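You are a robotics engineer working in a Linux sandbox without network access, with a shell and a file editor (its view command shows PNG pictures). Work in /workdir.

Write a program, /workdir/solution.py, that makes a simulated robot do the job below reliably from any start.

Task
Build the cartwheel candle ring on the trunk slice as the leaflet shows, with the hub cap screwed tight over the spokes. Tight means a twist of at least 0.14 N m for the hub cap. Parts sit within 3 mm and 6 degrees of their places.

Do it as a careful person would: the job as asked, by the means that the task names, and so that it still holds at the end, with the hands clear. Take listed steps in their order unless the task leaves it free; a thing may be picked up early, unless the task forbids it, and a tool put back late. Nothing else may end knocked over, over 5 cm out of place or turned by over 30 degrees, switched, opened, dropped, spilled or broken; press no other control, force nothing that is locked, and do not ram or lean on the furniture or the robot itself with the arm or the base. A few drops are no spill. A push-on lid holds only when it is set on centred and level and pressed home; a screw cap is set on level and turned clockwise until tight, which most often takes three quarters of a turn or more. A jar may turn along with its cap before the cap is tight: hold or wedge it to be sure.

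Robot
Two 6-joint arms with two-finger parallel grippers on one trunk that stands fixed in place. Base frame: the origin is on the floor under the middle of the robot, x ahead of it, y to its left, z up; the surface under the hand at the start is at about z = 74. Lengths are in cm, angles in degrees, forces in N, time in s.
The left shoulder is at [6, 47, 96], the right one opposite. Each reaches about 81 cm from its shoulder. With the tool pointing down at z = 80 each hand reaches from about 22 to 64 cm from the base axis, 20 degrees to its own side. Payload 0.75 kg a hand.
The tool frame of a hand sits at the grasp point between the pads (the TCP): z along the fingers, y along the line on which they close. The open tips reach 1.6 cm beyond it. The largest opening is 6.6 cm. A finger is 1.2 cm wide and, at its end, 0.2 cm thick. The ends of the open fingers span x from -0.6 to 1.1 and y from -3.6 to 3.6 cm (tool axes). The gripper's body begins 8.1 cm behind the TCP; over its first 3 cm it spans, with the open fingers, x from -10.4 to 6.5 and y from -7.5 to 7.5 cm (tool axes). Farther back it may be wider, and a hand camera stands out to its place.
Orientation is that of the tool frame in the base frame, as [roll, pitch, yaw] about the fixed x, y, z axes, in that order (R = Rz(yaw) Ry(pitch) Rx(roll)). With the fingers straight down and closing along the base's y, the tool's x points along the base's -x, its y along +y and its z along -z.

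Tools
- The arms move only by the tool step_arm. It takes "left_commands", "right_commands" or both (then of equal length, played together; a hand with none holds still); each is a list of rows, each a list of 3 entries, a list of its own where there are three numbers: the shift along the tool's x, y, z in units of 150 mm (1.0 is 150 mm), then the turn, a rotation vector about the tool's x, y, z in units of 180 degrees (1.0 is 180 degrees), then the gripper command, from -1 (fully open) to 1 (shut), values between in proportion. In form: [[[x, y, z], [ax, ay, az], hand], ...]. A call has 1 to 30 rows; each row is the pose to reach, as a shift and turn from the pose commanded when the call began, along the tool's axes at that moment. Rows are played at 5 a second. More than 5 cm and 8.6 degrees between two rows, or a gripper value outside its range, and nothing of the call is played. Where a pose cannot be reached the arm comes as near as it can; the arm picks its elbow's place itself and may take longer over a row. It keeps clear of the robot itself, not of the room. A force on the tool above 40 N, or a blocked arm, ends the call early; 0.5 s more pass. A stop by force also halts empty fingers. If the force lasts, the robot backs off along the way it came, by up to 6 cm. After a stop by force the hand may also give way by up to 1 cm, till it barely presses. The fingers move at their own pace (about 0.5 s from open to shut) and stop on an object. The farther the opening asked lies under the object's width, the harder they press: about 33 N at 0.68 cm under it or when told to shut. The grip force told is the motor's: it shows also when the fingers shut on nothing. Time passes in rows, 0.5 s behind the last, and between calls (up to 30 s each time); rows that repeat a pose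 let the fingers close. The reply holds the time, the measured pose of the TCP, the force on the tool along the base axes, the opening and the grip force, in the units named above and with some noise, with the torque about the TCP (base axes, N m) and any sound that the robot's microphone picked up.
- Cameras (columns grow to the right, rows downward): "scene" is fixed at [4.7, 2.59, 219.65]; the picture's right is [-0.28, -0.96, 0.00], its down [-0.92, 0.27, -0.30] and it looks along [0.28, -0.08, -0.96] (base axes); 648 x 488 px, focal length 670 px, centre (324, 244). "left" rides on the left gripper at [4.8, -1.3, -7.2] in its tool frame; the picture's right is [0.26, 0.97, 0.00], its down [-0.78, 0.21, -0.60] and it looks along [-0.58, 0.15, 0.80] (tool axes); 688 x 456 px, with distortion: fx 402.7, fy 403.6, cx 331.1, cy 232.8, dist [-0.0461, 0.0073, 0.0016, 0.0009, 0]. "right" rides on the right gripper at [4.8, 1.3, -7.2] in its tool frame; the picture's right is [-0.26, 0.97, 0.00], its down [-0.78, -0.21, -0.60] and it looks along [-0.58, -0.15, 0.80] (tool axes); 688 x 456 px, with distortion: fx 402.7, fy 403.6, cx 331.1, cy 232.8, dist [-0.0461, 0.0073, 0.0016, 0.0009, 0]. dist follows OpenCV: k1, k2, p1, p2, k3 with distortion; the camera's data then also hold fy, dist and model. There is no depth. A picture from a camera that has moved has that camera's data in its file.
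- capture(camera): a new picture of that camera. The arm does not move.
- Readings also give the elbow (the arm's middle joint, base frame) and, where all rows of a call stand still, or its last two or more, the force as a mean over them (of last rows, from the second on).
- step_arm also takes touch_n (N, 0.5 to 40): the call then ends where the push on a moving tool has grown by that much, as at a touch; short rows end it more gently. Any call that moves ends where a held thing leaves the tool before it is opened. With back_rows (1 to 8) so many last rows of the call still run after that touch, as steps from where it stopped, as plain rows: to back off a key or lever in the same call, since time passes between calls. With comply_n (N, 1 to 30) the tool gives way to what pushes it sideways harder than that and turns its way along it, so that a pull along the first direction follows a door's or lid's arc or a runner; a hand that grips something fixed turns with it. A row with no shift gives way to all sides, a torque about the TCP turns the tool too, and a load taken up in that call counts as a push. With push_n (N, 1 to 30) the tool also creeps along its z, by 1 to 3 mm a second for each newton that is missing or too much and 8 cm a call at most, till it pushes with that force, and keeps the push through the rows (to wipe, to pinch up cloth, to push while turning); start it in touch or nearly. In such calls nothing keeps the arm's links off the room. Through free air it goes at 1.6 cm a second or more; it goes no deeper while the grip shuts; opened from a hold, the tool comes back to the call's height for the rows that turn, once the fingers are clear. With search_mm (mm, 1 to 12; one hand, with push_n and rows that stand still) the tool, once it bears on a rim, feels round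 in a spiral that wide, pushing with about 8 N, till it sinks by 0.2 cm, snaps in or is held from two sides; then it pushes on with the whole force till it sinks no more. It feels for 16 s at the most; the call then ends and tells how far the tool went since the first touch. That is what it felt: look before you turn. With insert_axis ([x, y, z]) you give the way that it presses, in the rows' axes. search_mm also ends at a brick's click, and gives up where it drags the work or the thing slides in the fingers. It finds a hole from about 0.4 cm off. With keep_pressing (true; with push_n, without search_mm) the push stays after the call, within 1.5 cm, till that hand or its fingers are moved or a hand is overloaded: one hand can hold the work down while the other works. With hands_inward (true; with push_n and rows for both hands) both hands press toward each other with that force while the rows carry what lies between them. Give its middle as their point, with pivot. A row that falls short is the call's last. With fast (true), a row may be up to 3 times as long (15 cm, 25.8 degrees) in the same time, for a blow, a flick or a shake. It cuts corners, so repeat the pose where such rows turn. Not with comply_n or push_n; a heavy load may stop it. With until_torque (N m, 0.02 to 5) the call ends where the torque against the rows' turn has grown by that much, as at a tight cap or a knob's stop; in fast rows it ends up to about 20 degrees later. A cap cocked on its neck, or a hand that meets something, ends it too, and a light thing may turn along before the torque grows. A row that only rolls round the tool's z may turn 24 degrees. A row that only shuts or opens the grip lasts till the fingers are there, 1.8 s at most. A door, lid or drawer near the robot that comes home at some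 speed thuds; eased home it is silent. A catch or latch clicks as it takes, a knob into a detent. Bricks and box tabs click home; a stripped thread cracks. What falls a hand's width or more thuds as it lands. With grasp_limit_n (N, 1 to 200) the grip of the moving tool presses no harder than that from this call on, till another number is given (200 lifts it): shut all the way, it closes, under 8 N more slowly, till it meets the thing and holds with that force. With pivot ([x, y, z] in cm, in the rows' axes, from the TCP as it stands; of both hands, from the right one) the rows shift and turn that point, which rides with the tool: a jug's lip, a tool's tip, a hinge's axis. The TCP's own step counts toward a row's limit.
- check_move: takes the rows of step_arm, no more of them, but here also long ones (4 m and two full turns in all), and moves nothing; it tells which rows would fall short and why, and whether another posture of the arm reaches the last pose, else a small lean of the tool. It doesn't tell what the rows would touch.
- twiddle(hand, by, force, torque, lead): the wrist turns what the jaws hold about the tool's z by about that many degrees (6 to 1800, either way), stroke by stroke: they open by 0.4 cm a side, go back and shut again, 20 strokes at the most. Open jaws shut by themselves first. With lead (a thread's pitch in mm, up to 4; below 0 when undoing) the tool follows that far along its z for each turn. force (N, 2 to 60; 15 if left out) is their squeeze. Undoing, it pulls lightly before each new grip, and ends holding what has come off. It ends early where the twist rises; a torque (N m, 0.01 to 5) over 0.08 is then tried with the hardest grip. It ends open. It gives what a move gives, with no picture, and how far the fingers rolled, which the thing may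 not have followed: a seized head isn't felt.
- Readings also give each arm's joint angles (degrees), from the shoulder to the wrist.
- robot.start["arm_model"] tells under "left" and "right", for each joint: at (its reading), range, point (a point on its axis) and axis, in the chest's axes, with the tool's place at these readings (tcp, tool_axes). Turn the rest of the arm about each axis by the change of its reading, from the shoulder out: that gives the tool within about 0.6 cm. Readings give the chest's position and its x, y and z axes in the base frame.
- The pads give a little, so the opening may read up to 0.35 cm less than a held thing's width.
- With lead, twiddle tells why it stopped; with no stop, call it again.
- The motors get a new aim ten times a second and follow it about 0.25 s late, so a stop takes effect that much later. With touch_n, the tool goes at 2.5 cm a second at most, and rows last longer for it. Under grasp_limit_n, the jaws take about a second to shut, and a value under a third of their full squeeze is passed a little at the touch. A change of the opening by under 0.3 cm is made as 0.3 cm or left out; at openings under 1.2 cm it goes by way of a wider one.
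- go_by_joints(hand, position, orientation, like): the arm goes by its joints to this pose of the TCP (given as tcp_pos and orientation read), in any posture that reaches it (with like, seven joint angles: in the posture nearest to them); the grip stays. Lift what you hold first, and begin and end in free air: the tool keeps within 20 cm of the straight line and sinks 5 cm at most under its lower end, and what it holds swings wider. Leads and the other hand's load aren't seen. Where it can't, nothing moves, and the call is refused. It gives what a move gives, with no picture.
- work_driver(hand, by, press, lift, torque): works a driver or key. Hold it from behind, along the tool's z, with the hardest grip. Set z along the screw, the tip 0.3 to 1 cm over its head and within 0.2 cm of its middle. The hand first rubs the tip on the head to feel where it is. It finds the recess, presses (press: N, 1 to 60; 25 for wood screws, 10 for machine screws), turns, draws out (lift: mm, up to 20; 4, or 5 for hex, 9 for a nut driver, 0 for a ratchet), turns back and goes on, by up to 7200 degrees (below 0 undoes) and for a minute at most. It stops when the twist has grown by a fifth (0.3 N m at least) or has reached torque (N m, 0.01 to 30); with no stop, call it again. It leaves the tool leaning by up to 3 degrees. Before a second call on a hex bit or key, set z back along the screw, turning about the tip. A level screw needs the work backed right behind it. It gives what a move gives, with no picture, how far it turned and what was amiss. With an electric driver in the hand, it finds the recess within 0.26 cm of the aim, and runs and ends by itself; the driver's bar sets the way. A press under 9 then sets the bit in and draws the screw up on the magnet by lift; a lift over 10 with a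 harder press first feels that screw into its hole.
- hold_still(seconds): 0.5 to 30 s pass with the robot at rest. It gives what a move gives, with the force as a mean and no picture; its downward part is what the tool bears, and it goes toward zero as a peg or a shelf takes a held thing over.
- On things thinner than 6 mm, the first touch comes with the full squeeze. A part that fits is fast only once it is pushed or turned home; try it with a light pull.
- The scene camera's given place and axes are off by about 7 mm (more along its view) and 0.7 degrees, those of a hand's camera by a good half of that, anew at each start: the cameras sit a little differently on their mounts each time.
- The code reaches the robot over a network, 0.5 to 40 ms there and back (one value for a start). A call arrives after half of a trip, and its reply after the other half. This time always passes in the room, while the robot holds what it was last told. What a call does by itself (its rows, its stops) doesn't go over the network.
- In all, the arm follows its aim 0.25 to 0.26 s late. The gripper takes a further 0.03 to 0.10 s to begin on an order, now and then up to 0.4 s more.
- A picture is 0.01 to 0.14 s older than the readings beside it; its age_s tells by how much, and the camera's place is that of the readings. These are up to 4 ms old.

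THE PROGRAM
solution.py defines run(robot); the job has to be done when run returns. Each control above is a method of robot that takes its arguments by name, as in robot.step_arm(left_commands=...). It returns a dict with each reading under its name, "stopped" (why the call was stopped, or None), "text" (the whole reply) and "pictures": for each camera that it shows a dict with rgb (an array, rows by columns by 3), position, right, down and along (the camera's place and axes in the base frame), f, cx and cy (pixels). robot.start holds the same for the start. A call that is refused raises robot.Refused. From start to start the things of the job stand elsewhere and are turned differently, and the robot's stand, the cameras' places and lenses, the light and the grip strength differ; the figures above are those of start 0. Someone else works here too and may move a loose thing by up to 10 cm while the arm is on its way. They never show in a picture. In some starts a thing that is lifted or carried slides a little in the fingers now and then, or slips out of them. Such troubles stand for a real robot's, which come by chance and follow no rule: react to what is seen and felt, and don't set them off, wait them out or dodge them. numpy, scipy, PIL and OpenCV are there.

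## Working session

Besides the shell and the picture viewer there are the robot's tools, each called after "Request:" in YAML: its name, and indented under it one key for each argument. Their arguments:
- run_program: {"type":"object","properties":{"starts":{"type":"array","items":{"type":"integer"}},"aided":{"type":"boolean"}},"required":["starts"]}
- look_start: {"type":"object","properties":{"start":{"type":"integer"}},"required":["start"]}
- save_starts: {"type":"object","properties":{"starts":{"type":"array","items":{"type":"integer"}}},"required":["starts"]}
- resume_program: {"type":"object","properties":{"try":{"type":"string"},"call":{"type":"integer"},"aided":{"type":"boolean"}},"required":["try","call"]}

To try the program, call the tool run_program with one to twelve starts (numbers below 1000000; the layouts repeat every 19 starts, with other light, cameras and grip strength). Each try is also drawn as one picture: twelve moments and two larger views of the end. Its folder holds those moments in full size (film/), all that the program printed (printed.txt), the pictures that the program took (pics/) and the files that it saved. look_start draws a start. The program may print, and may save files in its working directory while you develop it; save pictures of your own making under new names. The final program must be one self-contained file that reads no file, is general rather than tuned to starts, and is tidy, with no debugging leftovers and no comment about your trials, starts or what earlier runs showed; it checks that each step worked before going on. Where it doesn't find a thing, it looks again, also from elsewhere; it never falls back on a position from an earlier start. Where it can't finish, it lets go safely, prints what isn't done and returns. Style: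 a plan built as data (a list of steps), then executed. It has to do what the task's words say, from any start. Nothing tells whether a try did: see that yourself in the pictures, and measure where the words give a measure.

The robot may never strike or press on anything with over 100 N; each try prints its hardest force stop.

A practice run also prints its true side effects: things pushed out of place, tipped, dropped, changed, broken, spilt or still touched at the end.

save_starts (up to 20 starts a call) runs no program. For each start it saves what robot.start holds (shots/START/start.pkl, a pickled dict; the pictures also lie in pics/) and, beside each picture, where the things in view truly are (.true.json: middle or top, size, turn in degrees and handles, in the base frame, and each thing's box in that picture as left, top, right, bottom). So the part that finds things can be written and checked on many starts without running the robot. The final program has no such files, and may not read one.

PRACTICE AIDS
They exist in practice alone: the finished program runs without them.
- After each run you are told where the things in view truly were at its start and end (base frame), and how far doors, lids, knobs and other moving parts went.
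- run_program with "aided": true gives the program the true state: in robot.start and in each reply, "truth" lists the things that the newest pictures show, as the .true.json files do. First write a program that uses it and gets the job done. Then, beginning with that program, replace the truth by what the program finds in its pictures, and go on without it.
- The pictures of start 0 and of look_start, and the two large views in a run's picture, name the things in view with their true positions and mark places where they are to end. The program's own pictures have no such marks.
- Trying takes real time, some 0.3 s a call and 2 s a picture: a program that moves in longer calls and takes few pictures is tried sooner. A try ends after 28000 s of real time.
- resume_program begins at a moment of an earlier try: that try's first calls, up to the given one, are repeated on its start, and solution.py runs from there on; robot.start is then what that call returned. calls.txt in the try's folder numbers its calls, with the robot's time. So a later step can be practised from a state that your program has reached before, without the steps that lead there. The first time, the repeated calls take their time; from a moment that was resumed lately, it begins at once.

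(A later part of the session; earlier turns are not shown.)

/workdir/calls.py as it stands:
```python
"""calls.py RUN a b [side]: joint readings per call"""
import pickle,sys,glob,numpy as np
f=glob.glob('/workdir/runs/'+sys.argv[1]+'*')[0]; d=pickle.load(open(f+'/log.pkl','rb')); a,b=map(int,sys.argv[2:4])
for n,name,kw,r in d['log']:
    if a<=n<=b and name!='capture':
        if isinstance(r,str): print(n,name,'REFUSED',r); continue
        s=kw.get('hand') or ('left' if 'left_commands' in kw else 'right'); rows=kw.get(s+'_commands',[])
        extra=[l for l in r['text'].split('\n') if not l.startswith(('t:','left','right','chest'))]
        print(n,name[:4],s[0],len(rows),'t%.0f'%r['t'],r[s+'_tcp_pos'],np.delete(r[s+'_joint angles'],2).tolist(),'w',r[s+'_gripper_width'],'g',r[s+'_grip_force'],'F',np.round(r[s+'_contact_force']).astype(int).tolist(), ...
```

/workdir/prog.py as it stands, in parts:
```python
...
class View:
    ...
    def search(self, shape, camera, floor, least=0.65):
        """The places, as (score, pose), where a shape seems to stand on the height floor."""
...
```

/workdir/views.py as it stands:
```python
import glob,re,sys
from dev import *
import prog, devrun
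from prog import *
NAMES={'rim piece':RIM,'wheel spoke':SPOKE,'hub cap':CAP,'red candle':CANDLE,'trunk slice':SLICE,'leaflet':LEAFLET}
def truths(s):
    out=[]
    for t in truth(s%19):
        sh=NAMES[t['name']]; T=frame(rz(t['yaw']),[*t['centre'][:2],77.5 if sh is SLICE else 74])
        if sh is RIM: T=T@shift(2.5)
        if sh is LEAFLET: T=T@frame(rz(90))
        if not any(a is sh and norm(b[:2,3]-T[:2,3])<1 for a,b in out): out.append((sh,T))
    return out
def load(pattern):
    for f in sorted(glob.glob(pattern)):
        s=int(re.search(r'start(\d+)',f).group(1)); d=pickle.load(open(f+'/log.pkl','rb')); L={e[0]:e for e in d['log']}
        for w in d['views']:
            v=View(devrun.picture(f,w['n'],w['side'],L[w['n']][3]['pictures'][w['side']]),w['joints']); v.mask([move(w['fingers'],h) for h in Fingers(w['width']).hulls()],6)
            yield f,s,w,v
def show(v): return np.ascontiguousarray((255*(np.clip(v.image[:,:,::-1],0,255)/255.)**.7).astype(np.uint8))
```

```bash
cd /workdir && cat hooks.py devrun.py tr.py ov.py build.py; ls runs | tail -15
```

```text
import prog, devrun, pickle, numpy as np
from prog import *
def wrap_method(cls,name,after=None,before=None):
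    f=getattr(cls,name)
    def g(self,*a,**k):
        if before: before(self,*a,**k)
        r=f(self,*a,**k)
        if after: after(self,r,*a,**k)
        return r
    setattr(cls,name,g)
def tw(t): return '(%.2f %.2f %.2f|%.1f %.1f %.1f)'%(*t[:3],*np.degrees(t[3:]))
def install(R):
    S=dict(views=[],fits=[],checks={},trace=[],gaps=[])
    def log(*a): S['trace'].append('[%d] '%R.n+' '.join(map(str,a)))
    def stock(b,arm,view,*a,**k): S['views'].append(dict(n=R.n,side=arm.side,joints=view.joints,camera=b.calibration.camera(arm,view.joints),fingers=arm.fingers,width=arm.width,table=b.table,wheel=b.wheel))
    wrap_method(Bench,'take_stock',before=stock)
    def fit(v,r,shape,guess,scope,others=()): S['fits'].append((R.n,devrun.dumps((shape,guess,scope,list(others),tuple(r)))))
    S['masks']={}
    wrap_method(View,'fit',after=fit,before=lambda v,*a:S['masks'].__setitem__(R.n,cv2.imencode('.png',v.open)[1]))
    wrap_method(Bench,'calibrate',after=lambda b,r,arm:log('cal',arm.side,b.calibration.state[b.calibration.BLOCKS[arm.side]:][:6],'wheel',b.calibration.state[48:]))
    wrap_method(Bench,'find_wheel',before=lambda b,arm:log('find wheel'))
    wrap_method(Bench,'survey',after=lambda b,r,*a,**k:log('survey',''.join(sorted(t.shape.name[0] for t in b.loose)),b.extent.ravel().round(0)))
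    wrap_method(Arm,'jump',before=lambda a,q:R.n>2 and log('JUMP',a.side,a.joints,q))
    def pick(b,arm,part,t): g=t.grasp; log('pick',part.shape.name,arm.side,t.thing.pose[:2,3].round(0),'tilt %.0f cost %.1f open %.1f'%(np.degrees(np.arctan2(g.held[2,0],-g.held[2,2])),t.cost,g.opening),'' if np.allclose(g.pose,g.held) else 'skew')
    wrap_method(Builder,'pick',before=pick)
    def ml0(b,arm,view,slips): b._old=arm.load.pose; S['k']=len(S['fits'])
    def ml(b,r,arm,view,slips):
        fs=[devrun.loads(f[1])[4] for f in S['fits'][S['k']:]]; k=[np.allclose(inv(arm.fingers)@x[0],arm.load.pose) for x in fs].index(True); d=untwist(shift(*-PINCH)@arm.load.pose@inv(b._old)@shift(*PINCH))
        if norm(d[:3])>.04 or norm(d[3:])>.012: log('  load',k+5-len(fs),'w %.2f'%arm.width,tw(d),'score %.2f/%.0f'%fs[k][2:])
    wrap_method(Bench,'measure_load',before=ml0,after=ml)
    def mw0(b,arm,view): b._oldw=inv(b.hand(arm))@b.wheel; S['k']=len(S['fits'])
    def mw(b,r,arm,view):
        if S['k']==len(S['fits']): return log('  wheel by colour',r)
        f=devrun.loads(S['fits'][-1][1])[4]; d=untwist(inv(b._oldw)@inv(b.hand(arm))@b.wheel)
        if b.loose and (not r or norm(d[:3])>.15 or f[2]<.3): log('  wheel',r,tw(d),'score %.2f/%.0f'%f[2:])
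    wrap_method(Bench,'measure_wheel',before=mw0,after=mw)
    def gap(b,r,arm,seat):
        if not S['gaps'] or abs(S['gaps'][-1][2].ravel()[:3]-r.ravel()[:3]).max()>1e-6: log('    gap',' | '.join('%.2f %.2f %.2f'%tuple(x) for x in r),'F %.0f'%arm.reply[arm.side+'_contact_force'][2])
        S['gaps'].append((R.n,arm.load.shape.name,r))
    wrap_method(Builder,'misfit',after=gap)
    wrap_method(Builder,'set_down',before=lambda b,arm,*a:log('set down'))
    wrap_method(Builder,'insert',before=lambda b,arm,part,seat:log(' insert at %.0f'%norm((b.wheel@seat)[:2,3]-arm.shoulder[:2])))
    def seated(b,r,arm,shape,seat):
        f=devrun.loads(S['fits'][-1][1]); log(' seated',r,tw(untwist(inv(f[1])@f[4][0])),'score %.2f/%.0f'%f[4][2:])
    wrap_method(Builder,'is_seated',after=seated)
    wrap_method(Planner,'best_pull',after=lambda b,r,part:log('pull',r[0].side,b.wheel[:2,3],'->',r[1],'blockers',len(b.in_the_way(r[1]))))
    wrap_method(Bench,'check_wheel',after=lambda b,r,*a:log('wheel at',b.calibration.state[48:]))
    def check(b,part): b.__dict__.pop('_old',0); S['checks'][R.n]=devrun.dumps(b); log('checkpoint',part.shape.name,len(b.seated),'t %.0f'%R.t)
    wrap_method(Builder,'advance',before=lambda b,part:not any(a.load for a in b.arms.values()) and check(b,part))
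    def finit(e,msg): Exception.__init__(e,msg); log('FAIL',msg[:90])
    Failure.__init__=finit
    wrap_method(Builder,'recover',before=lambda b:(S['checks'].__setitem__(R.n+.5,devrun.dumps(b)),log('recover')))
    wrap_method(Builder,'hunt',before=lambda b,arm,part,place:log('HUNT',part.shape.name,np.array(place)),after=lambda b,r,arm,part,place:log('HUNT missing',b.missing(part)))
    def lf(b,shape,place,sightings): S.setdefault('hunts',{})[R.n]=(devrun.dumps(b),shape.name,place,[(v.n,c,cv2.imencode('.png',v.open)[1]) for v,c in sightings])
    wrap_method(Arm,'snap',after=lambda a,v,*k:setattr(v,'n',R.n))
    wrap_method(Bench,'locate_fallen',before=lf,after=lambda b,r,*a:log('HUNT fallen',None if r is None else '%s lean %.0f'%(r[:3,3],lean_of(r))))
    def haul0(b,arm,way): b._h=b.hand(arm)
    wrap_method(Builder,'haul',before=haul0,after=lambda b,r,arm,way:log('pull: hauled',(b.hand(arm)-b._h)[:3,3],'of',way,'along pads %.1f tilt %.0f w %.2f g %.0f'%(abs(unit(way)@[-b._h[1,1],b._h[0,1]]),180-lean_of(b._h),arm.width,arm.reply[arm.side+'_grip_force'])))
    def mt0(b,arm,v,t): b._t=t.pose
    wrap_method(Bench,'measure_thing',before=mt0,after=lambda b,r,arm,v,t:log('    thing',tw(untwist(inv(b._t)@t.pose)),'dz %.2f'%(t.pose[2,3]-b.table),'score %.2f'%devrun.loads(S['fits'][-1][1])[4][2]))
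    wrap_method(Arm,'roll',after=lambda a,r,end,pace,**o:o and log('  roll',pace,r,'q6 %.0f w %.2f'%(a.joints[5],a.width)))
    def settle(b,r,arm,goal,*a): log('    settled',tw(untwist(inv(goal)@b.hand(arm))))
    wrap_method(Builder,'settle',after=settle)
    return S
import sys
def resume(R,folder,n,args):
    b=devrun.loads(pickle.load(open('/workdir/runs/'+folder+'/log.pkl','rb'))['checks'][n],R)
    for a in b.arms.values(): a.__dict__.setdefault('load',None); a.__dict__.setdefault('friction',np.array([[-0.12, -0.15, -0.05, -0.15, -0.3, -0.25], [0.1, 0.8, 0.8, 0.15, 0.3, 0.15]]))
    b.__dict__.setdefault('handled',None); [t.__dict__.setdefault('fallen',False) for t in b.things()]
    plan=PLAN[2+len(b.seated)+(len(b.seated)>9):]
    execute(b,plan[:int(args[0])] if args else plan)
"""Dev harness: records replies, traces, checkpoints. Not part of the final program."""
import pickle, time, traceback, copyreg, io, sys, os, json
import numpy as np, cv2
import prog
np.set_printoptions(suppress=True,precision=2,linewidth=170)
SHAPES={k:v for k,v in vars(prog).items() if isinstance(v,prog.Shape)}
class Rec:
    def __init__(s,robot,n0=0): s._r=robot; s.start=robot.start; s.Refused=robot.Refused; s.log=[]; s.n=n0; s.t=0
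    def __getattr__(s,name):
        f=getattr(s._r,name)
        def call(**kw):
            s.n+=1
            try: r=f(**kw)
            except s.Refused as e: s.log.append((s.n,name,kw,str(e))); raise
            s.log.append((s.n,name,kw,strip(r))); s.t=r.get('t',s.t)
            if r.get('stopped'): print('   [%d] STOP'%s.n,r['stopped'])
            if 'sound' in r.get('text','').lower(): print('   [%d]'%s.n,[l for l in r['text'].split('\n') if 'sound' in l.lower()])
            return r
        return call
def strip(r): return {**r,'pictures':{k:{a:b for a,b in p.items() if a!='rgb'} for k,p in r.get('pictures',{}).items()}}
class P(pickle.Pickler):
    def persistent_id(s,o):
        if isinstance(o,(Rec,Replay)): return 'robot'
        for k,v in SHAPES.items():
            if o is v: return k
def dumps(o):
    b=io.BytesIO(); P(b).dump(o); return b.getvalue()
def loads(b,robot=None):
    u=pickle.Unpickler(io.BytesIO(b)); u.persistent_load=lambda k:robot if k=='robot' else SHAPES[k]; return u.load()
_maps={}
def picfile(folder,n):
    if folder not in _maps:
        import glob
        caps=[e[0] for e in pickle.load(open(folder+'/log.pkl','rb'))['log'] if e[1]=='capture']
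        fs=sorted(glob.glob(folder+'/pics/*.png'),key=lambda f:int(os.path.basename(f).split('_')[0])); _maps[folder]=dict(zip(caps[::-1],fs[::-1]))
    return _maps[folder][n]
def picture(folder,n,cam,meta): return {**meta,'rgb':cv2.imread(picfile(folder,n))[:,:,::-1].copy()}
class Replay:
    class Refused(Exception): pass
    def __init__(s,folder,n0=None):
        d=pickle.load(open(folder+'/log.pkl','rb')); s.folder=folder; s.start=d['start']; s.log=[e for e in d['log'] if n0 is None or e[0]>n0]; s.k=0; s.n=0; s.t=0
    def __getattr__(s,name):
        def call(**kw):
            if s.k>=len(s.log): raise SystemExit('log ends')
            n,nm,k0,r=s.log[s.k]; s.k+=1; s.n=n
            if nm!=name: raise SystemExit('diverged at %d: %s/%s'%(n,nm,name))
            if isinstance(r,str): raise s.Refused(r)
            s.t=r.get('t',s.t)
            return {**r,'pictures':{c:picture(s.folder,n,c,m) for c,m in r['pictures'].items()}}
        return call
def run(robot,args):
    import hooks
    n0=int(args[2]) if args[0]=='resume' else 0
    R=Rec(robot,n0); S=hooks.install(R); t0=time.time(); c0=time.process_time()
    try:
        if args[0]=='resume': hooks.resume(R,args[1],n0,args[3:])
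        else: prog.run(R)
    except Exception: traceback.print_exc(file=sys.stdout)
    finally:
        pickle.dump(dict(start=strip(robot.start),log=R.log,**S),open('log.pkl','wb'))
        print('calls %d pics %d simt %.0f real %.0f cpu %.0f'%(R.n,sum(e[1]=='capture' for e in R.log),R.t,time.time()-t0,time.process_time()-c0))
import pickle,sys,glob,re
for f in sorted(glob.glob('/workdir/runs/'+sys.argv[1]+'*')):
    d=pickle.load(open(f+'/log.pkl','rb')); a,b=(map(int,sys.argv[3:5]) if len(sys.argv)>4 else (0,1e9)); print('==',f.split('/')[-1])
    for l in d['trace']:
        if a<=int(l[1:l.index(']')])<=b and re.search(sys.argv[2] if len(sys.argv)>2 else '',l): print(l)
"""ov.py RUN n1 n2 ...: overlays of the fits made on the pictures of those calls"""
from views import *
f=glob.glob('runs/'+sys.argv[1]+'*')[0]; d=pickle.load(open(f+'/log.pkl','rb')); L={e[0]:e for e in d['log']}; ims=[]
for n in map(int,sys.argv[2:]):
    side=L[n][2]['camera']; v=View(devrun.picture(f,n,side,L[n][3]['pictures'][side]),None); v.open=cv2.imdecode(d['masks'][n],0) if n in d.get('masks',{}) else v.open; im=show(v); best={}
    for k,b in d['fits']:
        if k==n:
            sh,g,sc,ot,r=devrun.loads(b); key=(type(sh).__name__,tuple(g[:3,3].round(0)))
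            if key not in best or r[3]>best[key][3][3]: best[key]=(sh,g,ot,r)
    y=16
    for sh,g,ot,r in best.values():
        col=(255,0,255) if r[2]>.3 else (0,255,255); m=v.open
        if len(best)>1 and not isinstance(sh,Wheel): v.open=np.ones_like(m); col=(255,255,0)
        for p in v.project(move(r[0],v.visible_edges(sh,r[0],ot)[:,:3])): cv2.circle(im,tuple(map(int,p.round())),1,col,-1)
        cv2.putText(im,'%d %s %.2f/%.0f'%(n,type(sh).__name__,r[2],r[3]),(4,y),0,.5,(255,255,255),1); y+=16; v.open=m
    ims.append(im)
cv2.imwrite('tmp/a.png',tile(ims,min(len(ims),2 if len(ims)<5 else 3),1 if len(ims)<5 else .8))
import glob,sys
code=''.join(open(f).read() for f in sorted(glob.glob('/workdir/src/[a-z]_*.py'))).rstrip()+'\n'
open('/workdir/prog.py','w').write(code)
if len(sys.argv)>1 and sys.argv[1]=='final': open('/workdir/solution.py','w').write(code)
elif len(sys.argv)>1:
    open('/workdir/solution.py','w').write("import sys\nsys.path.insert(0,'/workdir')\nimport devrun\ndef run(robot):\n    devrun.run(robot,%r)\n"%(sys.argv[1:],))
026_start28
026_start33
026_start36
027_start39
027_start41
027_start43
027_start46
027_start47
027_start48
027_start49
027_start50
027_start52
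027_start53
027_start55
027_start56
```

```bash
cd /workdir; python3 tr.py 027_start41 'FAIL|pick|insert|seated|recover|HUNT|set down|pull' | cut -c1-170
```

```text
== 027_start41
[62] pick rim piece left [37. 21.] tilt 8 cost 3.0 open 4.8 
[73]  insert at 60
[86]  seated True (-0.04 -0.02 -0.03|-0.5 -0.4 0.0) score 0.41/69
[86] pull left [ 49.19 -10.08] -> [42.19 -1.08] blockers 1
[86] pick rim piece left [50. 26.] tilt 0 cost 3.0 open 4.8 
[95] set down
[104] pull left [ 49.19 -10.08] -> [42.19 -1.08] blockers 0
[111] FAIL the left arm was stopped: stopped in row 10 (left hand): the held thing left the tool; the
[111] pull: hauled [-2.58  2.79 -0.26] of [-6.97  8.99] along pads 0.9 tilt 40 w 0.00 g 22
[116] pull left [47.92 -8.69] -> [41.92 -0.69] blockers 0
[125] FAIL the left arm was stopped: stopped in row 10 (left hand): the held thing left the tool; the
[125] pull: hauled [-1.83  3.23 -0.03] of [-5.97  8.  ] along pads 0.9 tilt 40 w 0.00 g 23
[130] pull left [46.98 -7.31] -> [41.98 -1.31] blockers 0
[139] FAIL the left arm was stopped: stopped in row 7 (left hand): the held thing left the tool; the 
[139] pull: hauled [-2.65  3.39 -0.14] of [-4.99  6.  ] along pads 0.7 tilt 40 w 0.00 g 23
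[144] pull left [46.1  -5.76] -> [42.1  -1.76] blockers 0
[153] FAIL the left arm was stopped: stopped in row 9 (left hand): the held thing left the tool; the 
[153] pull: hauled [-3.83  2.91 -0.38] of [-3.98  3.99] along pads 0.7 tilt 32 w 0.00 g 24
[158] pull left [44.78 -3.88] -> [42.78 -0.88] blockers 0
[166] pull: hauled [-3.09  2.64 -0.13] of [-2.01  2.97] along pads 0.5 tilt 32 w 0.70 g 30
[171] pick rim piece left [48. 40.] tilt -24 cost 4.7 open 4.8 
[182]  insert at 65
[195]  seated True (-0.02 0.09 -0.05|-0.1 0.2 -0.1) score 0.44/80
[195] pick rim piece left [66. 28.] tilt -32 cost 4.7 open 4.8 
[203]  insert at 69
[205] FAIL the left arm was stopped: stopped in row 5 (left hand): the held thing left the tool; the 
[205] recover
[208] HUNT rim piece [64.97 24.2  88.44]
[214] HUNT missing False
[214] pick rim piece left [66. 28.] tilt -32 cost 4.6 open 4.8 
[222]  insert at 69
[239]  seated True (0.02 -0.06 -0.03|-0.0 -0.4 -0.2) score 0.52/98
[239] pull right [42.38 -1.26] -> [40.38 -3.26] blockers 1
[239] pick candle right [ 28. -16.] tilt -8 cost 2.0 open 4.6 
[251] set down
[260] pull right [42.38 -1.26] -> [40.38 -3.26] blockers 0
[268] pull: hauled [-1.95 -2.21  0.03] of [-2.01 -1.99] along pads 0.1 tilt 8 w 0.73 g 31
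[273] pick spoke right [ 45. -30.] tilt 0 cost 1.6 open 3.0 
[282]  insert at 50
[297]  seated True (0.10 0.08 0.17|-1.0 -1.0 -0.4) score 0.59/29
[297] pick spoke right [ 59. -30.] tilt 0 cost 2.1 open 3.0 
[306]  insert at 50
[334]  seated False (0.08 -0.02 0.21|-0.2 -0.5 0.6) score 0.61/47
[334] FAIL the spoke does not sit right
[334] recover
[337] HUNT spoke [ 40.12 -10.09  78.28]
[343] HUNT fallen [ 40.01 -10.13  78.7 ] lean 9
[343] HUNT missing False
[343] pick spoke right [ 40. -10.] tilt 0 cost 1.3 open 3.0 
[354]  insert at 62
[418] FAIL the spoke does not go into its seat
[418] recover
[421] set down
[421] FAIL there is no spot for the spoke
[421] recover
[423] set down
[423] FAIL there is no spot for the spoke
[423] recover
[425] set down
[425] FAIL there is no spot for the spoke
[425] recover
[427] set down
[427] FAIL there is no spot for the spoke
[427] recover
[429] set down
[429] FAIL there is no spot for the spoke
[429] recover
[431] set down
[431] FAIL there is no spot for the spoke
[431] recover
[433] set down
[433] FAIL there is no spot for the spoke
[433] recover
[435] set down
[435] FAIL there is no spot for the spoke
[437] set down
[437] FAIL there is no spot for the spoke
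[439] set down
[439] FAIL there is no spot for the spoke
[441] set down
[441] FAIL there is no spot for the spoke
```

```bash
cd /workdir && python3 tr.py 027_start41 '' 273 380 | cut -c1-150
```

```text
== 027_start41
[273]   wheel True (0.13 0.10 -0.10|-0.0 -0.0 -0.1) score 0.47/237
[273] wheel at [40.52 -3.33 77.31 26.62]
[273] checkpoint spoke 3 t 395
[273] pick spoke right [ 45. -30.] tilt 0 cost 1.6 open 3.0 
[277]     thing (-0.06 0.01 0.03|0.0 0.0 0.6) dz 0.25 score 0.59
[279]     settled (-0.06 0.00 0.04|-0.1 -0.2 -0.2)
[282]  insert at 50
[284]   load 1 w 1.08 (0.00 0.00 0.00|0.0 -1.0 -0.0) score 0.38/27
[287]     gap -0.11 -0.02 1.51 | -0.11 0.02 1.47 F 4
[289]     gap -0.08 -0.03 1.50 | -0.08 -0.02 1.49 F 4
[290]     gap -0.07 0.02 0.63 | -0.07 0.02 0.62 F 4
[291]   load 2 w 1.08 (-0.05 -0.02 0.04|-0.1 0.8 0.1) score 0.46/32
[291]     gap -0.02 0.01 0.63 | -0.02 -0.00 0.48 F 4
[292]     gap -0.02 0.08 0.09 | -0.02 0.07 -0.04 F 12
[297]  seated True (0.10 0.08 0.17|-1.0 -1.0 -0.4) score 0.59/29
[297] checkpoint spoke 4 t 427
[297] pick spoke right [ 59. -30.] tilt 0 cost 2.1 open 3.0 
[301]     thing (0.07 0.04 0.07|0.0 0.0 0.6) dz 0.14 score 0.61
[303]     settled (-0.07 0.04 0.01|0.1 -0.1 -0.2)
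[306]  insert at 50
[308]   wheel True (-0.01 0.07 -0.01|0.0 0.0 -0.1) score 0.29/66
[310]   wheel True (0.01 -0.02 0.01|-0.0 0.0 -0.0) score 0.27/58
[311]     gap 0.18 -0.26 1.74 | 0.18 -0.25 1.85 F 2
[313]     gap -0.14 -0.03 1.45 | -0.14 -0.05 1.43 F 4
[315]     gap -0.36 0.03 1.32 | -0.36 0.06 1.24 F 3
[316]     gap -0.28 0.07 0.96 | -0.28 0.04 0.87 F 8
[317]   load 1 w 1.08 (-0.01 -0.00 0.00|0.0 4.2 -0.0) score 0.52/36
[317]     gap -0.31 0.07 1.14 | -0.34 0.04 0.38 F 8
[319]   load 2 w 1.08 (0.01 0.00 -0.06|0.0 -0.4 -0.3) score 0.46/32
[320]     gap 0.25 -0.24 1.78 | 0.24 -0.22 1.88 F 2
[322]     gap -0.05 0.09 1.33 | -0.05 0.06 1.31 F 2
[323]     gap -0.04 0.05 0.84 | -0.04 0.03 0.82 F 5
[324]   load 2 w 1.08 (-0.01 -0.02 0.08|-0.1 1.7 0.3) score 0.41/29
[324]     gap -0.03 0.04 0.83 | -0.04 -0.02 0.53 F 5
[325]     gap 0.02 -0.05 0.05 | 0.01 -0.08 -0.23 F 11
[334]  seated False (0.08 -0.02 0.21|-0.2 -0.5 0.6) score 0.61/47
[334] FAIL the spoke does not sit right
[334] recover
[337] wheel at [40.49 -3.33 77.26 26.54]
[337] HUNT spoke [ 40.12 -10.09  78.28]
[343] HUNT fallen [ 40.01 -10.13  78.7 ] lean 9
[343] HUNT missing False
[343] checkpoint spoke 4 t 495
[343] pick spoke right [ 40. -10.] tilt 0 cost 1.3 open 3.0 
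[347]     thing (-0.14 -0.14 -0.01|0.3 0.1 -0.3) dz 4.87 score 0.31
[351]     settled (0.01 -0.02 -0.00|-0.1 -0.1 -0.2)
[354]   load 4 w 1.08 (-0.13 0.01 0.22|-0.2 16.2 0.0) score 0.66/43
[354]  insert at 62
[356]   load 2 w 1.08 (-0.02 0.02 0.05|-0.1 0.6 0.2) score 0.69/45
[356]   wheel True (-0.16 0.02 -0.04|0.0 0.1 -0.1) score 0.47/66
[359]     gap 0.07 -0.01 1.71 | 0.07 -0.02 1.73 F 2
[360]     gap 0.49 0.09 1.18 | 0.49 0.16 1.36 F 5
[363]     gap -0.03 -0.06 1.53 | -0.03 -0.06 1.51 F 3
[364]     gap -0.10 0.02 0.57 | -0.10 0.04 0.52 F 3
[365]   load 3 w 1.08 (-0.30 0.00 -0.10|0.0 -0.8 0.3) score 0.55/35
[365]     gap 0.17 0.04 0.72 | 0.17 0.01 0.80 F 3
[366]     gap 0.31 0.09 0.30 | 0.31 0.07 0.46 F 12
[368]   load 3 w 1.08 (0.31 -0.01 0.07|0.1 -0.4 0.1) score 0.41/27
[369]     gap 0.02 0.15 1.63 | 0.02 0.13 1.65 F 2
[371]     gap 0.01 0.04 1.43 | 0.01 0.05 1.41 F 4
[372]     gap -0.06 0.06 0.81 | -0.06 0.03 0.82 F 4
[373]   load 2 w 1.08 (-0.12 -0.02 -0.07|-0.1 -0.6 -0.4) score 0.64/43
[373]     gap 0.05 0.02 0.90 | 0.05 0.06 0.99 F 4
[374]     gap 0.13 0.08 0.23 | 0.12 0.13 0.35 F 10
[376]   load 2 w 1.08 (0.13 0.03 0.02|0.1 -0.3 0.4) score 0.57/37
[377]     gap 0.01 0.02 1.78 | 0.01 0.01 1.76 F 0
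[378]     gap 0.07 0.11 1.08 | 0.07 0.09 1.08 F 4
[379]   load 2 w 1.08 (0.02 -0.02 -0.06|0.1 -1.3 -0.1) score 0.50/34
[379]     gap 0.05 0.09 1.08 | 0.05 0.08 1.28 F 4
```

```bash
cd /workdir && python3 tr.py 027 'seated' | grep -v '^==' | awk '{print}' | wc -l; for s in 39 41 43 46 47 48 49 50 52 53 55 56; do echo "-- $s"; python3 - <<EOF
import pickle,re
d=pickle.load(open('/workdir/runs/027_start$s/log.pkl','rb'))
cur=None;out=[]
for l in d['trace']:
    m=re.search(r'pick (\w+)',l)
    if m: cur=m.group(1)
    m=re.search(r'seated (\w+) \((\S+) (\S+) (\S+)\|(\S+) (\S+) (\S+)\)',l)
    if m and cur=='spoke': out.append('%s%s/%s'%('' if m.group(1)=='True' else '!',m.group(4),m.group(6)))
print(' '.join(out))
EOF
done
```

```text
135
-- 39

-- 41
0.17/-1.0 !0.21/-0.5
-- 43
0.17/-0.8 0.14/-0.7 0.02/-0.2 0.16/-1.3 0.17/-1.8 0.20/-0.8
-- 46
0.19/-0.8 0.15/-1.0 0.19/-0.4 0.16/-1.0 0.17/-0.5 0.18/-1.0
-- 47
0.20/-0.8 0.12/-0.9 0.19/-1.1 !0.23/-0.6 0.17/-0.6 0.19/-0.3 0.15/-0.7
-- 48
0.15/-1.0 0.17/-0.8 0.18/-0.8 0.18/-1.4 0.15/-1.4
-- 49
!0.24/-1.4
-- 50
0.18/-0.9 0.16/-0.6 0.18/-1.0 0.18/-0.8 0.20/-1.1 0.16/-0.6
-- 52
0.17/-1.0
-- 53
0.17/-0.9 0.18/-0.7 0.12/-1.0 0.15/-1.1 0.18/-1.1 !0.21/-0.7 0.17/-0.7
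-- 55
0.15/-0.9 0.17/-0.6 0.13/-1.1 0.12/-1.1 0.17/-0.7 0.16/-0.8
-- 56
0.18/-0.9 0.19/-0.8 0.17/-0.9 0.20/-1.4 0.14/-0.4 !0.23/-0.9 0.12/-1.1
```

```bash
cd /workdir && python3 calls.py 027_start41 326 335 | cut -c1-150; python3 ov.py 027_start41 297 330 332 334
```

```text
326 step r 3 t472 [40.04, -11.06, 80.1] [46.1, 37.2, 85.6, 1.5, 53.2, -44.5] w 1.08 g 30.1 F [6, 6, -1] 
327 step r 3 t473 [40.05, -11.06, 80.11] [46.1, 37.2, 85.6, 1.5, 53.2, -44.5] w 2.2 g 0.0 F [3, 2, -2] 
328 step r 8 t475 [40.0, -11.24, 85.75] [46.0, 31.4, 84.0, 1.4, 60.3, -44.5] w 2.2 g 0.0 F [0, 0, -7] 
329 step r 4 t476 [38.96, -12.13, 89.51] [48.5, 30.4, 78.0, -4.8, 74.0, -39.8] w 6.54 g 0.1 F [-2, -1, -6] 
331 step r 10 t479 [37.08, -9.82, 89.32] [49.9, 32.1, 75.4, 0.6, 75.8, 20.1] w 6.54 g 0.1 F [-6, -8, 0] 
333 step r 10 t482 [38.84, -12.14, 89.04] [48.7, 30.6, 78.5, -5.1, 73.5, -39.5] w 6.54 g 0.0 F [11, 13, -1] 
335 step r 3 t483 [38.84, -12.16, 89.06] [48.7, 30.6, 78.6, -5.1, 73.5, -39.5] w 6.54 g 0.1 F [10, 14, -2] 
```

View /workdir/tmp/a.png

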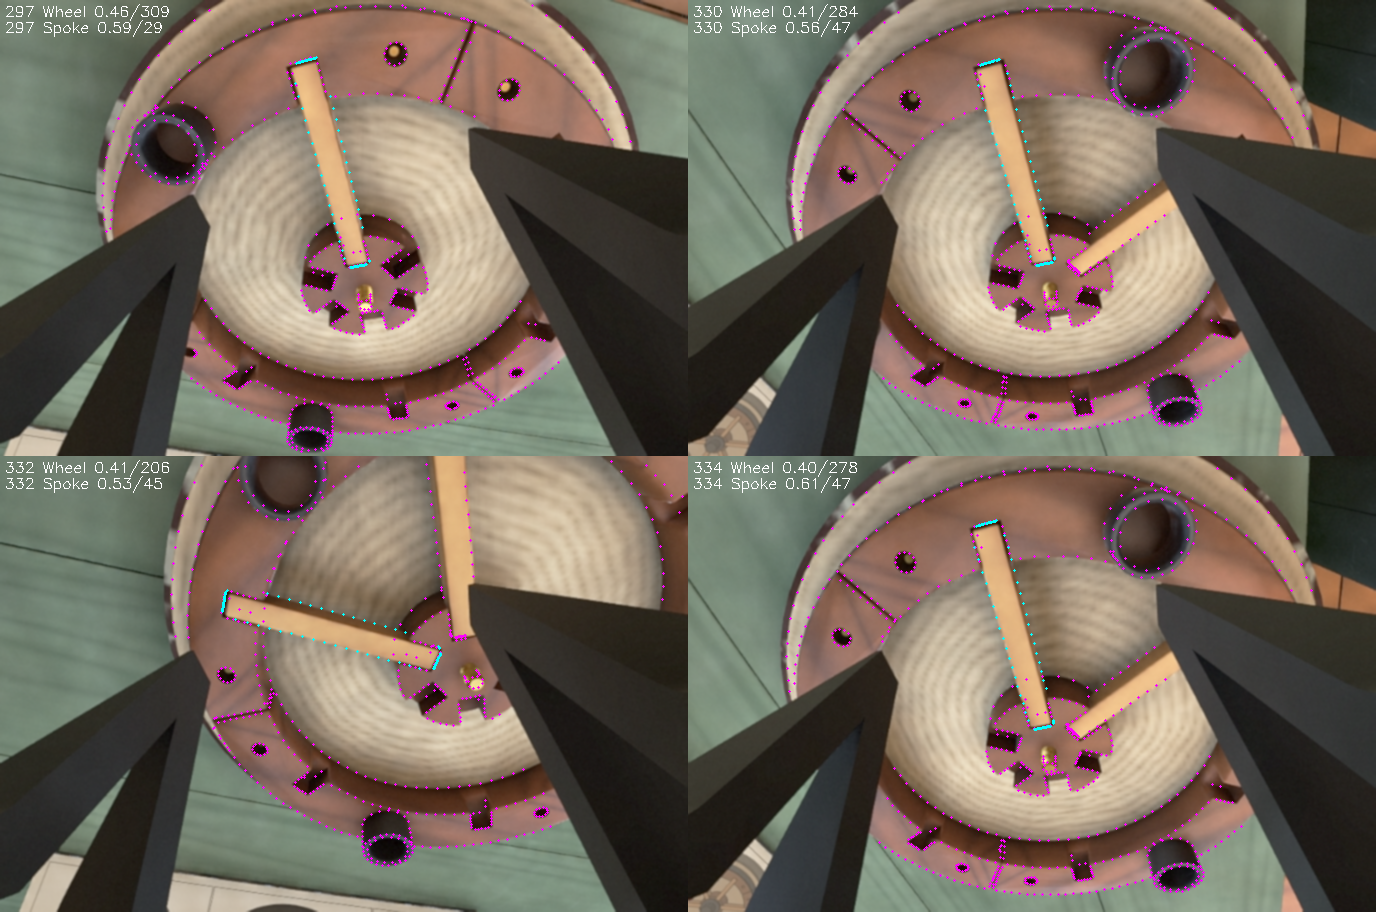

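```bash
cd /workdir && python3 tr.py 027_start48 'FAIL|pick|insert|seated|recover|HUNT|set down|pull' | cut -c1-130 | awk '!/no spot/ || c++<1' | head -75
```

```text
== 027_start48
[62] pick rim piece left [61. 41.] tilt 0 cost 2.2 open 4.8 
[72]  insert at 52
[74] FAIL the left arm was stopped: stopped in row 5 (left hand): the held thing left the tool; the 
[74] recover
[78] HUNT rim piece [60.03 38.23 86.38]
[84] HUNT missing False
[84] pick rim piece left [59. 41.] tilt 0 cost 2.3 open 4.8 
[94]  insert at 52
[107]  seated True (0.01 -0.01 -0.02|-0.1 -0.8 0.0) score 0.54/68
[107] pick rim piece left [35. 34.] tilt 24 cost 5.4 open 4.8 
[115]  insert at 67
[144] FAIL the rim piece has slipped too far to reach its seat
[144] recover
[147] set down
[156] pick rim piece left [49. 38.] tilt -24 cost 5.5 open 4.8 
[165]  insert at 67
[179] FAIL the rim piece has slipped too far to reach its seat
[179] recover
[182] set down
[191] pick rim piece left [49. 31.] tilt -24 cost 5.3 open 4.8 
[202]  insert at 67
[235]  seated True (-0.05 0.05 -0.03|-0.0 -0.0 -0.1) score 0.43/71
[235] pull left [52.52  3.96] -> [50.52  7.96] blockers 0
[243] pull: hauled [-2.37  3.9  -0.02] of [-2.    3.99] along pads 0.2 tilt 32 w 0.72 g 33
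[248] pick rim piece left [59. 52.] tilt -40 cost 9.5 open 4.8 
[258]  insert at 68
[272]  seated True (-0.02 -0.08 -0.02|0.0 -0.1 -0.2) score 0.51/92
[272] pull right [50.08  7.84] -> [42.08 -4.16] blockers 3
[272] pick spoke right [ 45. -15.] tilt -16 cost 3.2 open 3.0 
[284]  insert at 64
[309]  seated True (0.06 0.07 0.15|-0.6 -1.0 -0.3) score 0.54/36
[309] pull right [50.02  7.92] -> [42.02 -4.08] blockers 2
[309] pick candle right [ 36. -17.] tilt 0 cost 3.1 open 4.6 
[319] set down
[328] pull right [50.02  7.92] -> [42.02 -4.08] blockers 1
[328] pick spoke right [30. -4.] tilt 0 cost 2.6 open 3.0 
[337] set down
[346] pull right [50.02  7.92] -> [42.02 -4.08] blockers 0
[354] pull: hauled [-1.86 -2.71 -0.01] of [ -8.06 -11.99] along pads 1.0 tilt 41 w 0.72 g 33
[359] pull right [48.3   5.28] -> [41.3  -3.72] blockers 0
[367] pull: hauled [-2.5  -2.78  0.  ] of [-6.97 -8.97] along pads 0.8 tilt 32 w 0.72 g 33
[372] pull right [45.87  2.58] -> [40.87 -3.42] blockers 0
[380] pull: hauled [-2.76 -3.08  0.05] of [-4.95 -5.96] along pads 0.7 tilt 24 w 0.74 g 33
[385] pull right [43.11 -0.58] -> [41.11 -3.58] blockers 0
[393] pull: hauled [-2.24 -3.2  -0.01] of [-2.04 -3.02] along pads 0.1 tilt 16 w 0.74 g 33
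[398] pick spoke right [ 33. -26.] tilt 0 cost 1.7 open 3.0 
[406]  insert at 51
[432]  seated True (0.04 0.03 0.17|-0.3 -0.8 -0.2) score 0.64/44
[432] pick spoke right [ 59. -36.] tilt -8 cost 2.5 open 3.0 
[442]  insert at 62
[467]  seated True (0.08 0.05 0.18|-0.7 -0.8 0.3) score 0.48/32
[467] pick spoke right [ 48. -45.] tilt 0 cost 2.8 open 3.0 
[475]  insert at 57
[490]  seated True (0.04 0.07 0.18|-1.3 -1.4 -0.0) score 0.65/45
[490] pick spoke right [ 66. -24.] tilt -16 cost 4.1 open 3.0 
[501]  insert at 61
[510] FAIL the spoke is not to be made out in the fingers
[510] recover
[513] set down
[522] pick spoke right [ 52. -39.] tilt 0 cost 2.8 open 3.0 
[532]  insert at 54
[549]  seated True (0.06 0.08 0.15|-1.7 -1.4 -0.2) score 0.71/48
[549] pick spoke right [ 77. -38.] tilt -40 cost 14.0 open 4.0 skew
[560]  insert at 61
[582] FAIL the spoke has slipped too far to reach its seat
[582] recover
[585] set down
[585] FAIL there is no spot for the spoke
[585] recover
[587] set down
[587] recover
[589] set down
[589] recover
[591] set down
```

```bash
cd /workdir && python3 tr.py 027_start49 'FAIL|pick|insert|seated|recover|HUNT|set down|pull' | cut -c1-130 | awk '!/no spot/ || c++<1' | head -62
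```

```text
== 027_start49
[62] pick rim piece left [59. 25.] tilt -8 cost 2.4 open 4.8 
[66] FAIL the rim piece has been moved
[66] recover
[70] HUNT rim piece [58.52 25.49 73.87]
[76] HUNT missing False
[76] pick rim piece left [57. 20.] tilt -8 cost 2.3 open 4.8 
[84]  insert at 59
[97]  seated True (-0.02 -0.03 0.03|-0.1 -0.7 0.0) score 0.49/103
[97] pull left [ 47.53 -10.21] -> [39.53 -4.21] blockers 2
[97] pick rim piece left [47. 19.] tilt 0 cost 2.8 open 4.8 
[108] set down
[117] pull left [ 47.53 -10.21] -> [39.53 -4.21] blockers 1
[117] pick spoke right [29. -9.] tilt -8 cost 2.7 open 3.0 
[129] set down
[138] pull left [ 47.53 -10.21] -> [39.53 -4.21] blockers 0
[148] FAIL the left arm was stopped: stopped in row 13 (left hand): the held thing left the tool; the
[148] pull: hauled [-5.37  2.14 -0.03] of [-7.99  6.  ] along pads 0.6 tilt 48 w 0.00 g 23
[153] pull left [45.77 -8.14] -> [40.77 -3.14] blockers 0
[162] FAIL the left arm was stopped: stopped in row 8 (left hand): the held thing left the tool; the 
[162] pull: hauled [-4.08  2.55 -0.17] of [-5.    4.99] along pads 0.7 tilt 32 w 0.00 g 23
[167] pull left [44.61 -6.61] -> [40.61 -3.61] blockers 0
[174] pull: hauled [-2.96  4.09  0.02] of [-3.99  2.98] along pads 0.4 tilt 32 w 0.72 g 29
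[179] pick rim piece left [37. 24.] tilt -32 cost 5.4 open 4.8 
[188]  insert at 69
[219]  seated True (-0.03 -0.00 -0.01|-0.1 -0.2 0.4) score 0.47/73
[219] pick rim piece left [52. 41.] tilt 32 cost 7.5 open 4.8 
[230] FAIL the left arm was stopped: stopped in row 7 (left hand): the held thing left the tool; the 
[230] recover
[234] HUNT rim piece [51.29 41.11 80.9 ]
[240] HUNT missing False
[240] pick rim piece left [51. 40.] tilt 32 cost 7.5 open 4.8 
[250] FAIL the left arm was stopped: stopped in row 7 (left hand): the held thing left the tool; the 
[250] recover
[254] HUNT rim piece [51.15 40.97 80.65]
[260] HUNT missing False
[260] pick rim piece left [52. 40.] tilt 32 cost 7.5 open 4.8 
[271]  insert at 68
[311]  seated True (0.02 0.03 0.04|0.2 -0.5 -0.1) score 0.38/78
[311] pick spoke right [ 54. -41.] tilt 0 cost 2.4 open 3.0 
[323]  insert at 50
[340]  seated False (-0.02 0.02 0.24|-0.5 -1.4 0.0) score 0.65/51
[340] FAIL the spoke does not sit right
[340] recover
[343] HUNT spoke [36.24 -7.27 78.41]
[349] HUNT fallen None
[349] HUNT missing True
[349] pick spoke right [ 63. -59.] tilt 0 cost 3.1 open 3.0 
[360]  insert at 50
[424] FAIL the spoke does not go into its seat
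[424] recover
[427] set down
[436] HUNT spoke [ 51.5  -33.2   73.92]
[442] HUNT fallen None
[442] HUNT missing True
[442] pick spoke right [ 52. -33.] tilt 0 cost 2.3 open 3.0 
[450]  insert at 50
[512] FAIL the spoke does not go into its seat
[512] recover
[515] set down
[515] FAIL there is no spot for the spoke
[515] recover
```

```bash
cd /workdir && python3 tr.py 027_start56 'FAIL|pick|insert|seated|recover|HUNT|set down|pull' | cut -c1-130 | sed -n 1,200p | awk '/seated False/{f=1} f' | head -50
```

```text
[426]  seated False (0.03 -0.01 0.23|-0.2 -0.9 0.2) score 0.61/47
[426] FAIL the spoke does not sit right
[426] recover
[429] HUNT spoke [30.57 -3.84 78.35]
[435] HUNT fallen [30.64 -3.47 78.81] lean 9
[435] HUNT missing False
[435] pick spoke right [31. -3.] tilt 0 cost 1.8 open 3.0 
[445]  insert at 50
[474] FAIL the trunk slice is not to be seen
[474] recover
[476] set down
[485] pick spoke right [ 43. -49.] tilt 0 cost 3.0 open 3.0 
[496]  insert at 50
[517]  seated True (0.10 0.15 0.12|-1.6 -1.1 -1.3) score 0.47/29
[517] pick hub cap right [ 61. -49.] tilt 0 cost 2.1 open 5.2 
[525]  insert at 51
[556] FAIL the trunk slice is not to be seen
[556] recover
[575] FAIL the trunk slice is not to be seen
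[575] HUNT hub cap [36.66 -6.81 79.59]
[581] HUNT fallen [36.66 -6.84 80.02] lean 0
[581] HUNT missing False
[583] FAIL the slice has been moved
[583] recover
[589] FAIL the slice has been moved
[589] recover
[595] FAIL the slice has been moved
[595] recover
[601] FAIL the slice has been moved
[601] recover
[607] FAIL the slice has been moved
[607] recover
[613] FAIL the slice has been moved
[613] recover
[619] FAIL the slice has been moved
[619] recover
[625] FAIL the slice has been moved
[625] recover
[631] FAIL the slice has been moved
[631] recover
[637] FAIL the slice has been moved
```

```bash
cd /workdir && python3 tr.py 027_start52 'FAIL|pick|insert|seated|recover|HUNT|set down|pull|find' | cut -c1-130 | head -52; ls runs/027_start56
```

```text
== 027_start52
[2] find wheel
[62] pick rim piece left [65. 37.] tilt -8 cost 2.1 open 4.8 
[71]  insert at 53
[86]  seated True (-0.11 -0.04 -0.02|0.0 -0.8 -0.0) score 0.53/81
[86] pick rim piece left [57. 37.] tilt -32 cost 5.4 open 4.8 
[97]  insert at 68
[112]  seated True (0.02 0.04 -0.02|0.0 -0.1 0.0) score 0.45/79
[112] pull left [55.98  6.07] -> [53.98 13.07] blockers 0
[120] FAIL the left arm was stopped: stopped in row 10 (left hand): the held thing left the tool; the
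[120] pull: hauled [0.03 6.85 0.11] of [-2.    6.98] along pads 0.2 tilt 24 w 0.00 g 21
[125] find wheel
[133] FAIL the left arm finds no place to look from
[141] FAIL the left arm finds no place to look from
[141] FAIL the trunk slice is not to be seen
[141] recover
[144] find wheel
[148] pull left [54.82  7.79] -> [51.82  9.79] blockers 1
[148] pick spoke right [35.  2.] tilt 0 cost 2.1 open 3.0 
[160] set down
[169] pull left [54.82  7.79] -> [51.82  9.79] blockers 0
[178] pull: hauled [-2.53  2.94 -0.02] of [-2.95  1.99] along pads 0.4 tilt 32 w 0.72 g 28
[183] pick rim piece left [43. 38.] tilt 32 cost 7.3 open 4.8 
[194]  insert at 68
[207]  seated True (0.04 0.01 0.10|0.1 -0.5 -0.2) score 0.42/94
[207] pull right [52.2  10.47] -> [42.2   3.47] blockers 1
[207] pick candle right [36. -8.] tilt 0 cost 2.4 open 4.6 
[218] set down
[227] pull right [52.2  10.47] -> [42.2   3.47] blockers 0
[235] pull: hauled [-2.2  -2.08  0.02] of [-9.88 -7.02] along pads 1.0 tilt 48 w 0.72 g 28
[240] pull right [50.05  8.59] -> [42.05 -4.41] blockers 3
[240] pick spoke right [ 46. -20.] tilt -16 cost 3.0 open 3.0 
[248]  insert at 64
[265]  seated True (0.05 0.08 0.17|-0.5 -1.0 -0.3) score 0.39/28
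[265] pull right [50.01  8.62] -> [42.01 -4.38] blockers 2
[265] pick candle right [ 38. -16.] tilt 0 cost 2.5 open 4.6 
[274] set down
[283] pull right [50.01  8.62] -> [42.01 -4.38] blockers 1
[283] FAIL a spoke cannot be moved out of the way
[283] recover
[286] pull right [50.01  8.61] -> [42.01 -4.39] blockers 1
[286] FAIL a spoke cannot be moved out of the way
[286] recover
[289] pull right [50.02  8.61] -> [42.02 -4.39] blockers 1
[289] FAIL a spoke cannot be moved out of the way
[289] recover
[292] pull right [50.01  8.61] -> [42.01 -4.39] blockers 1
[292] FAIL a spoke cannot be moved out of the way
[292] recover
[295] pull right [50.02  8.61] -> [42.02 -4.39] blockers 1
[295] FAIL a spoke cannot be moved out of the way
[295] recover
calls.txt
film
film.png
log.pkl
pics
printed.txt
solution.py
```

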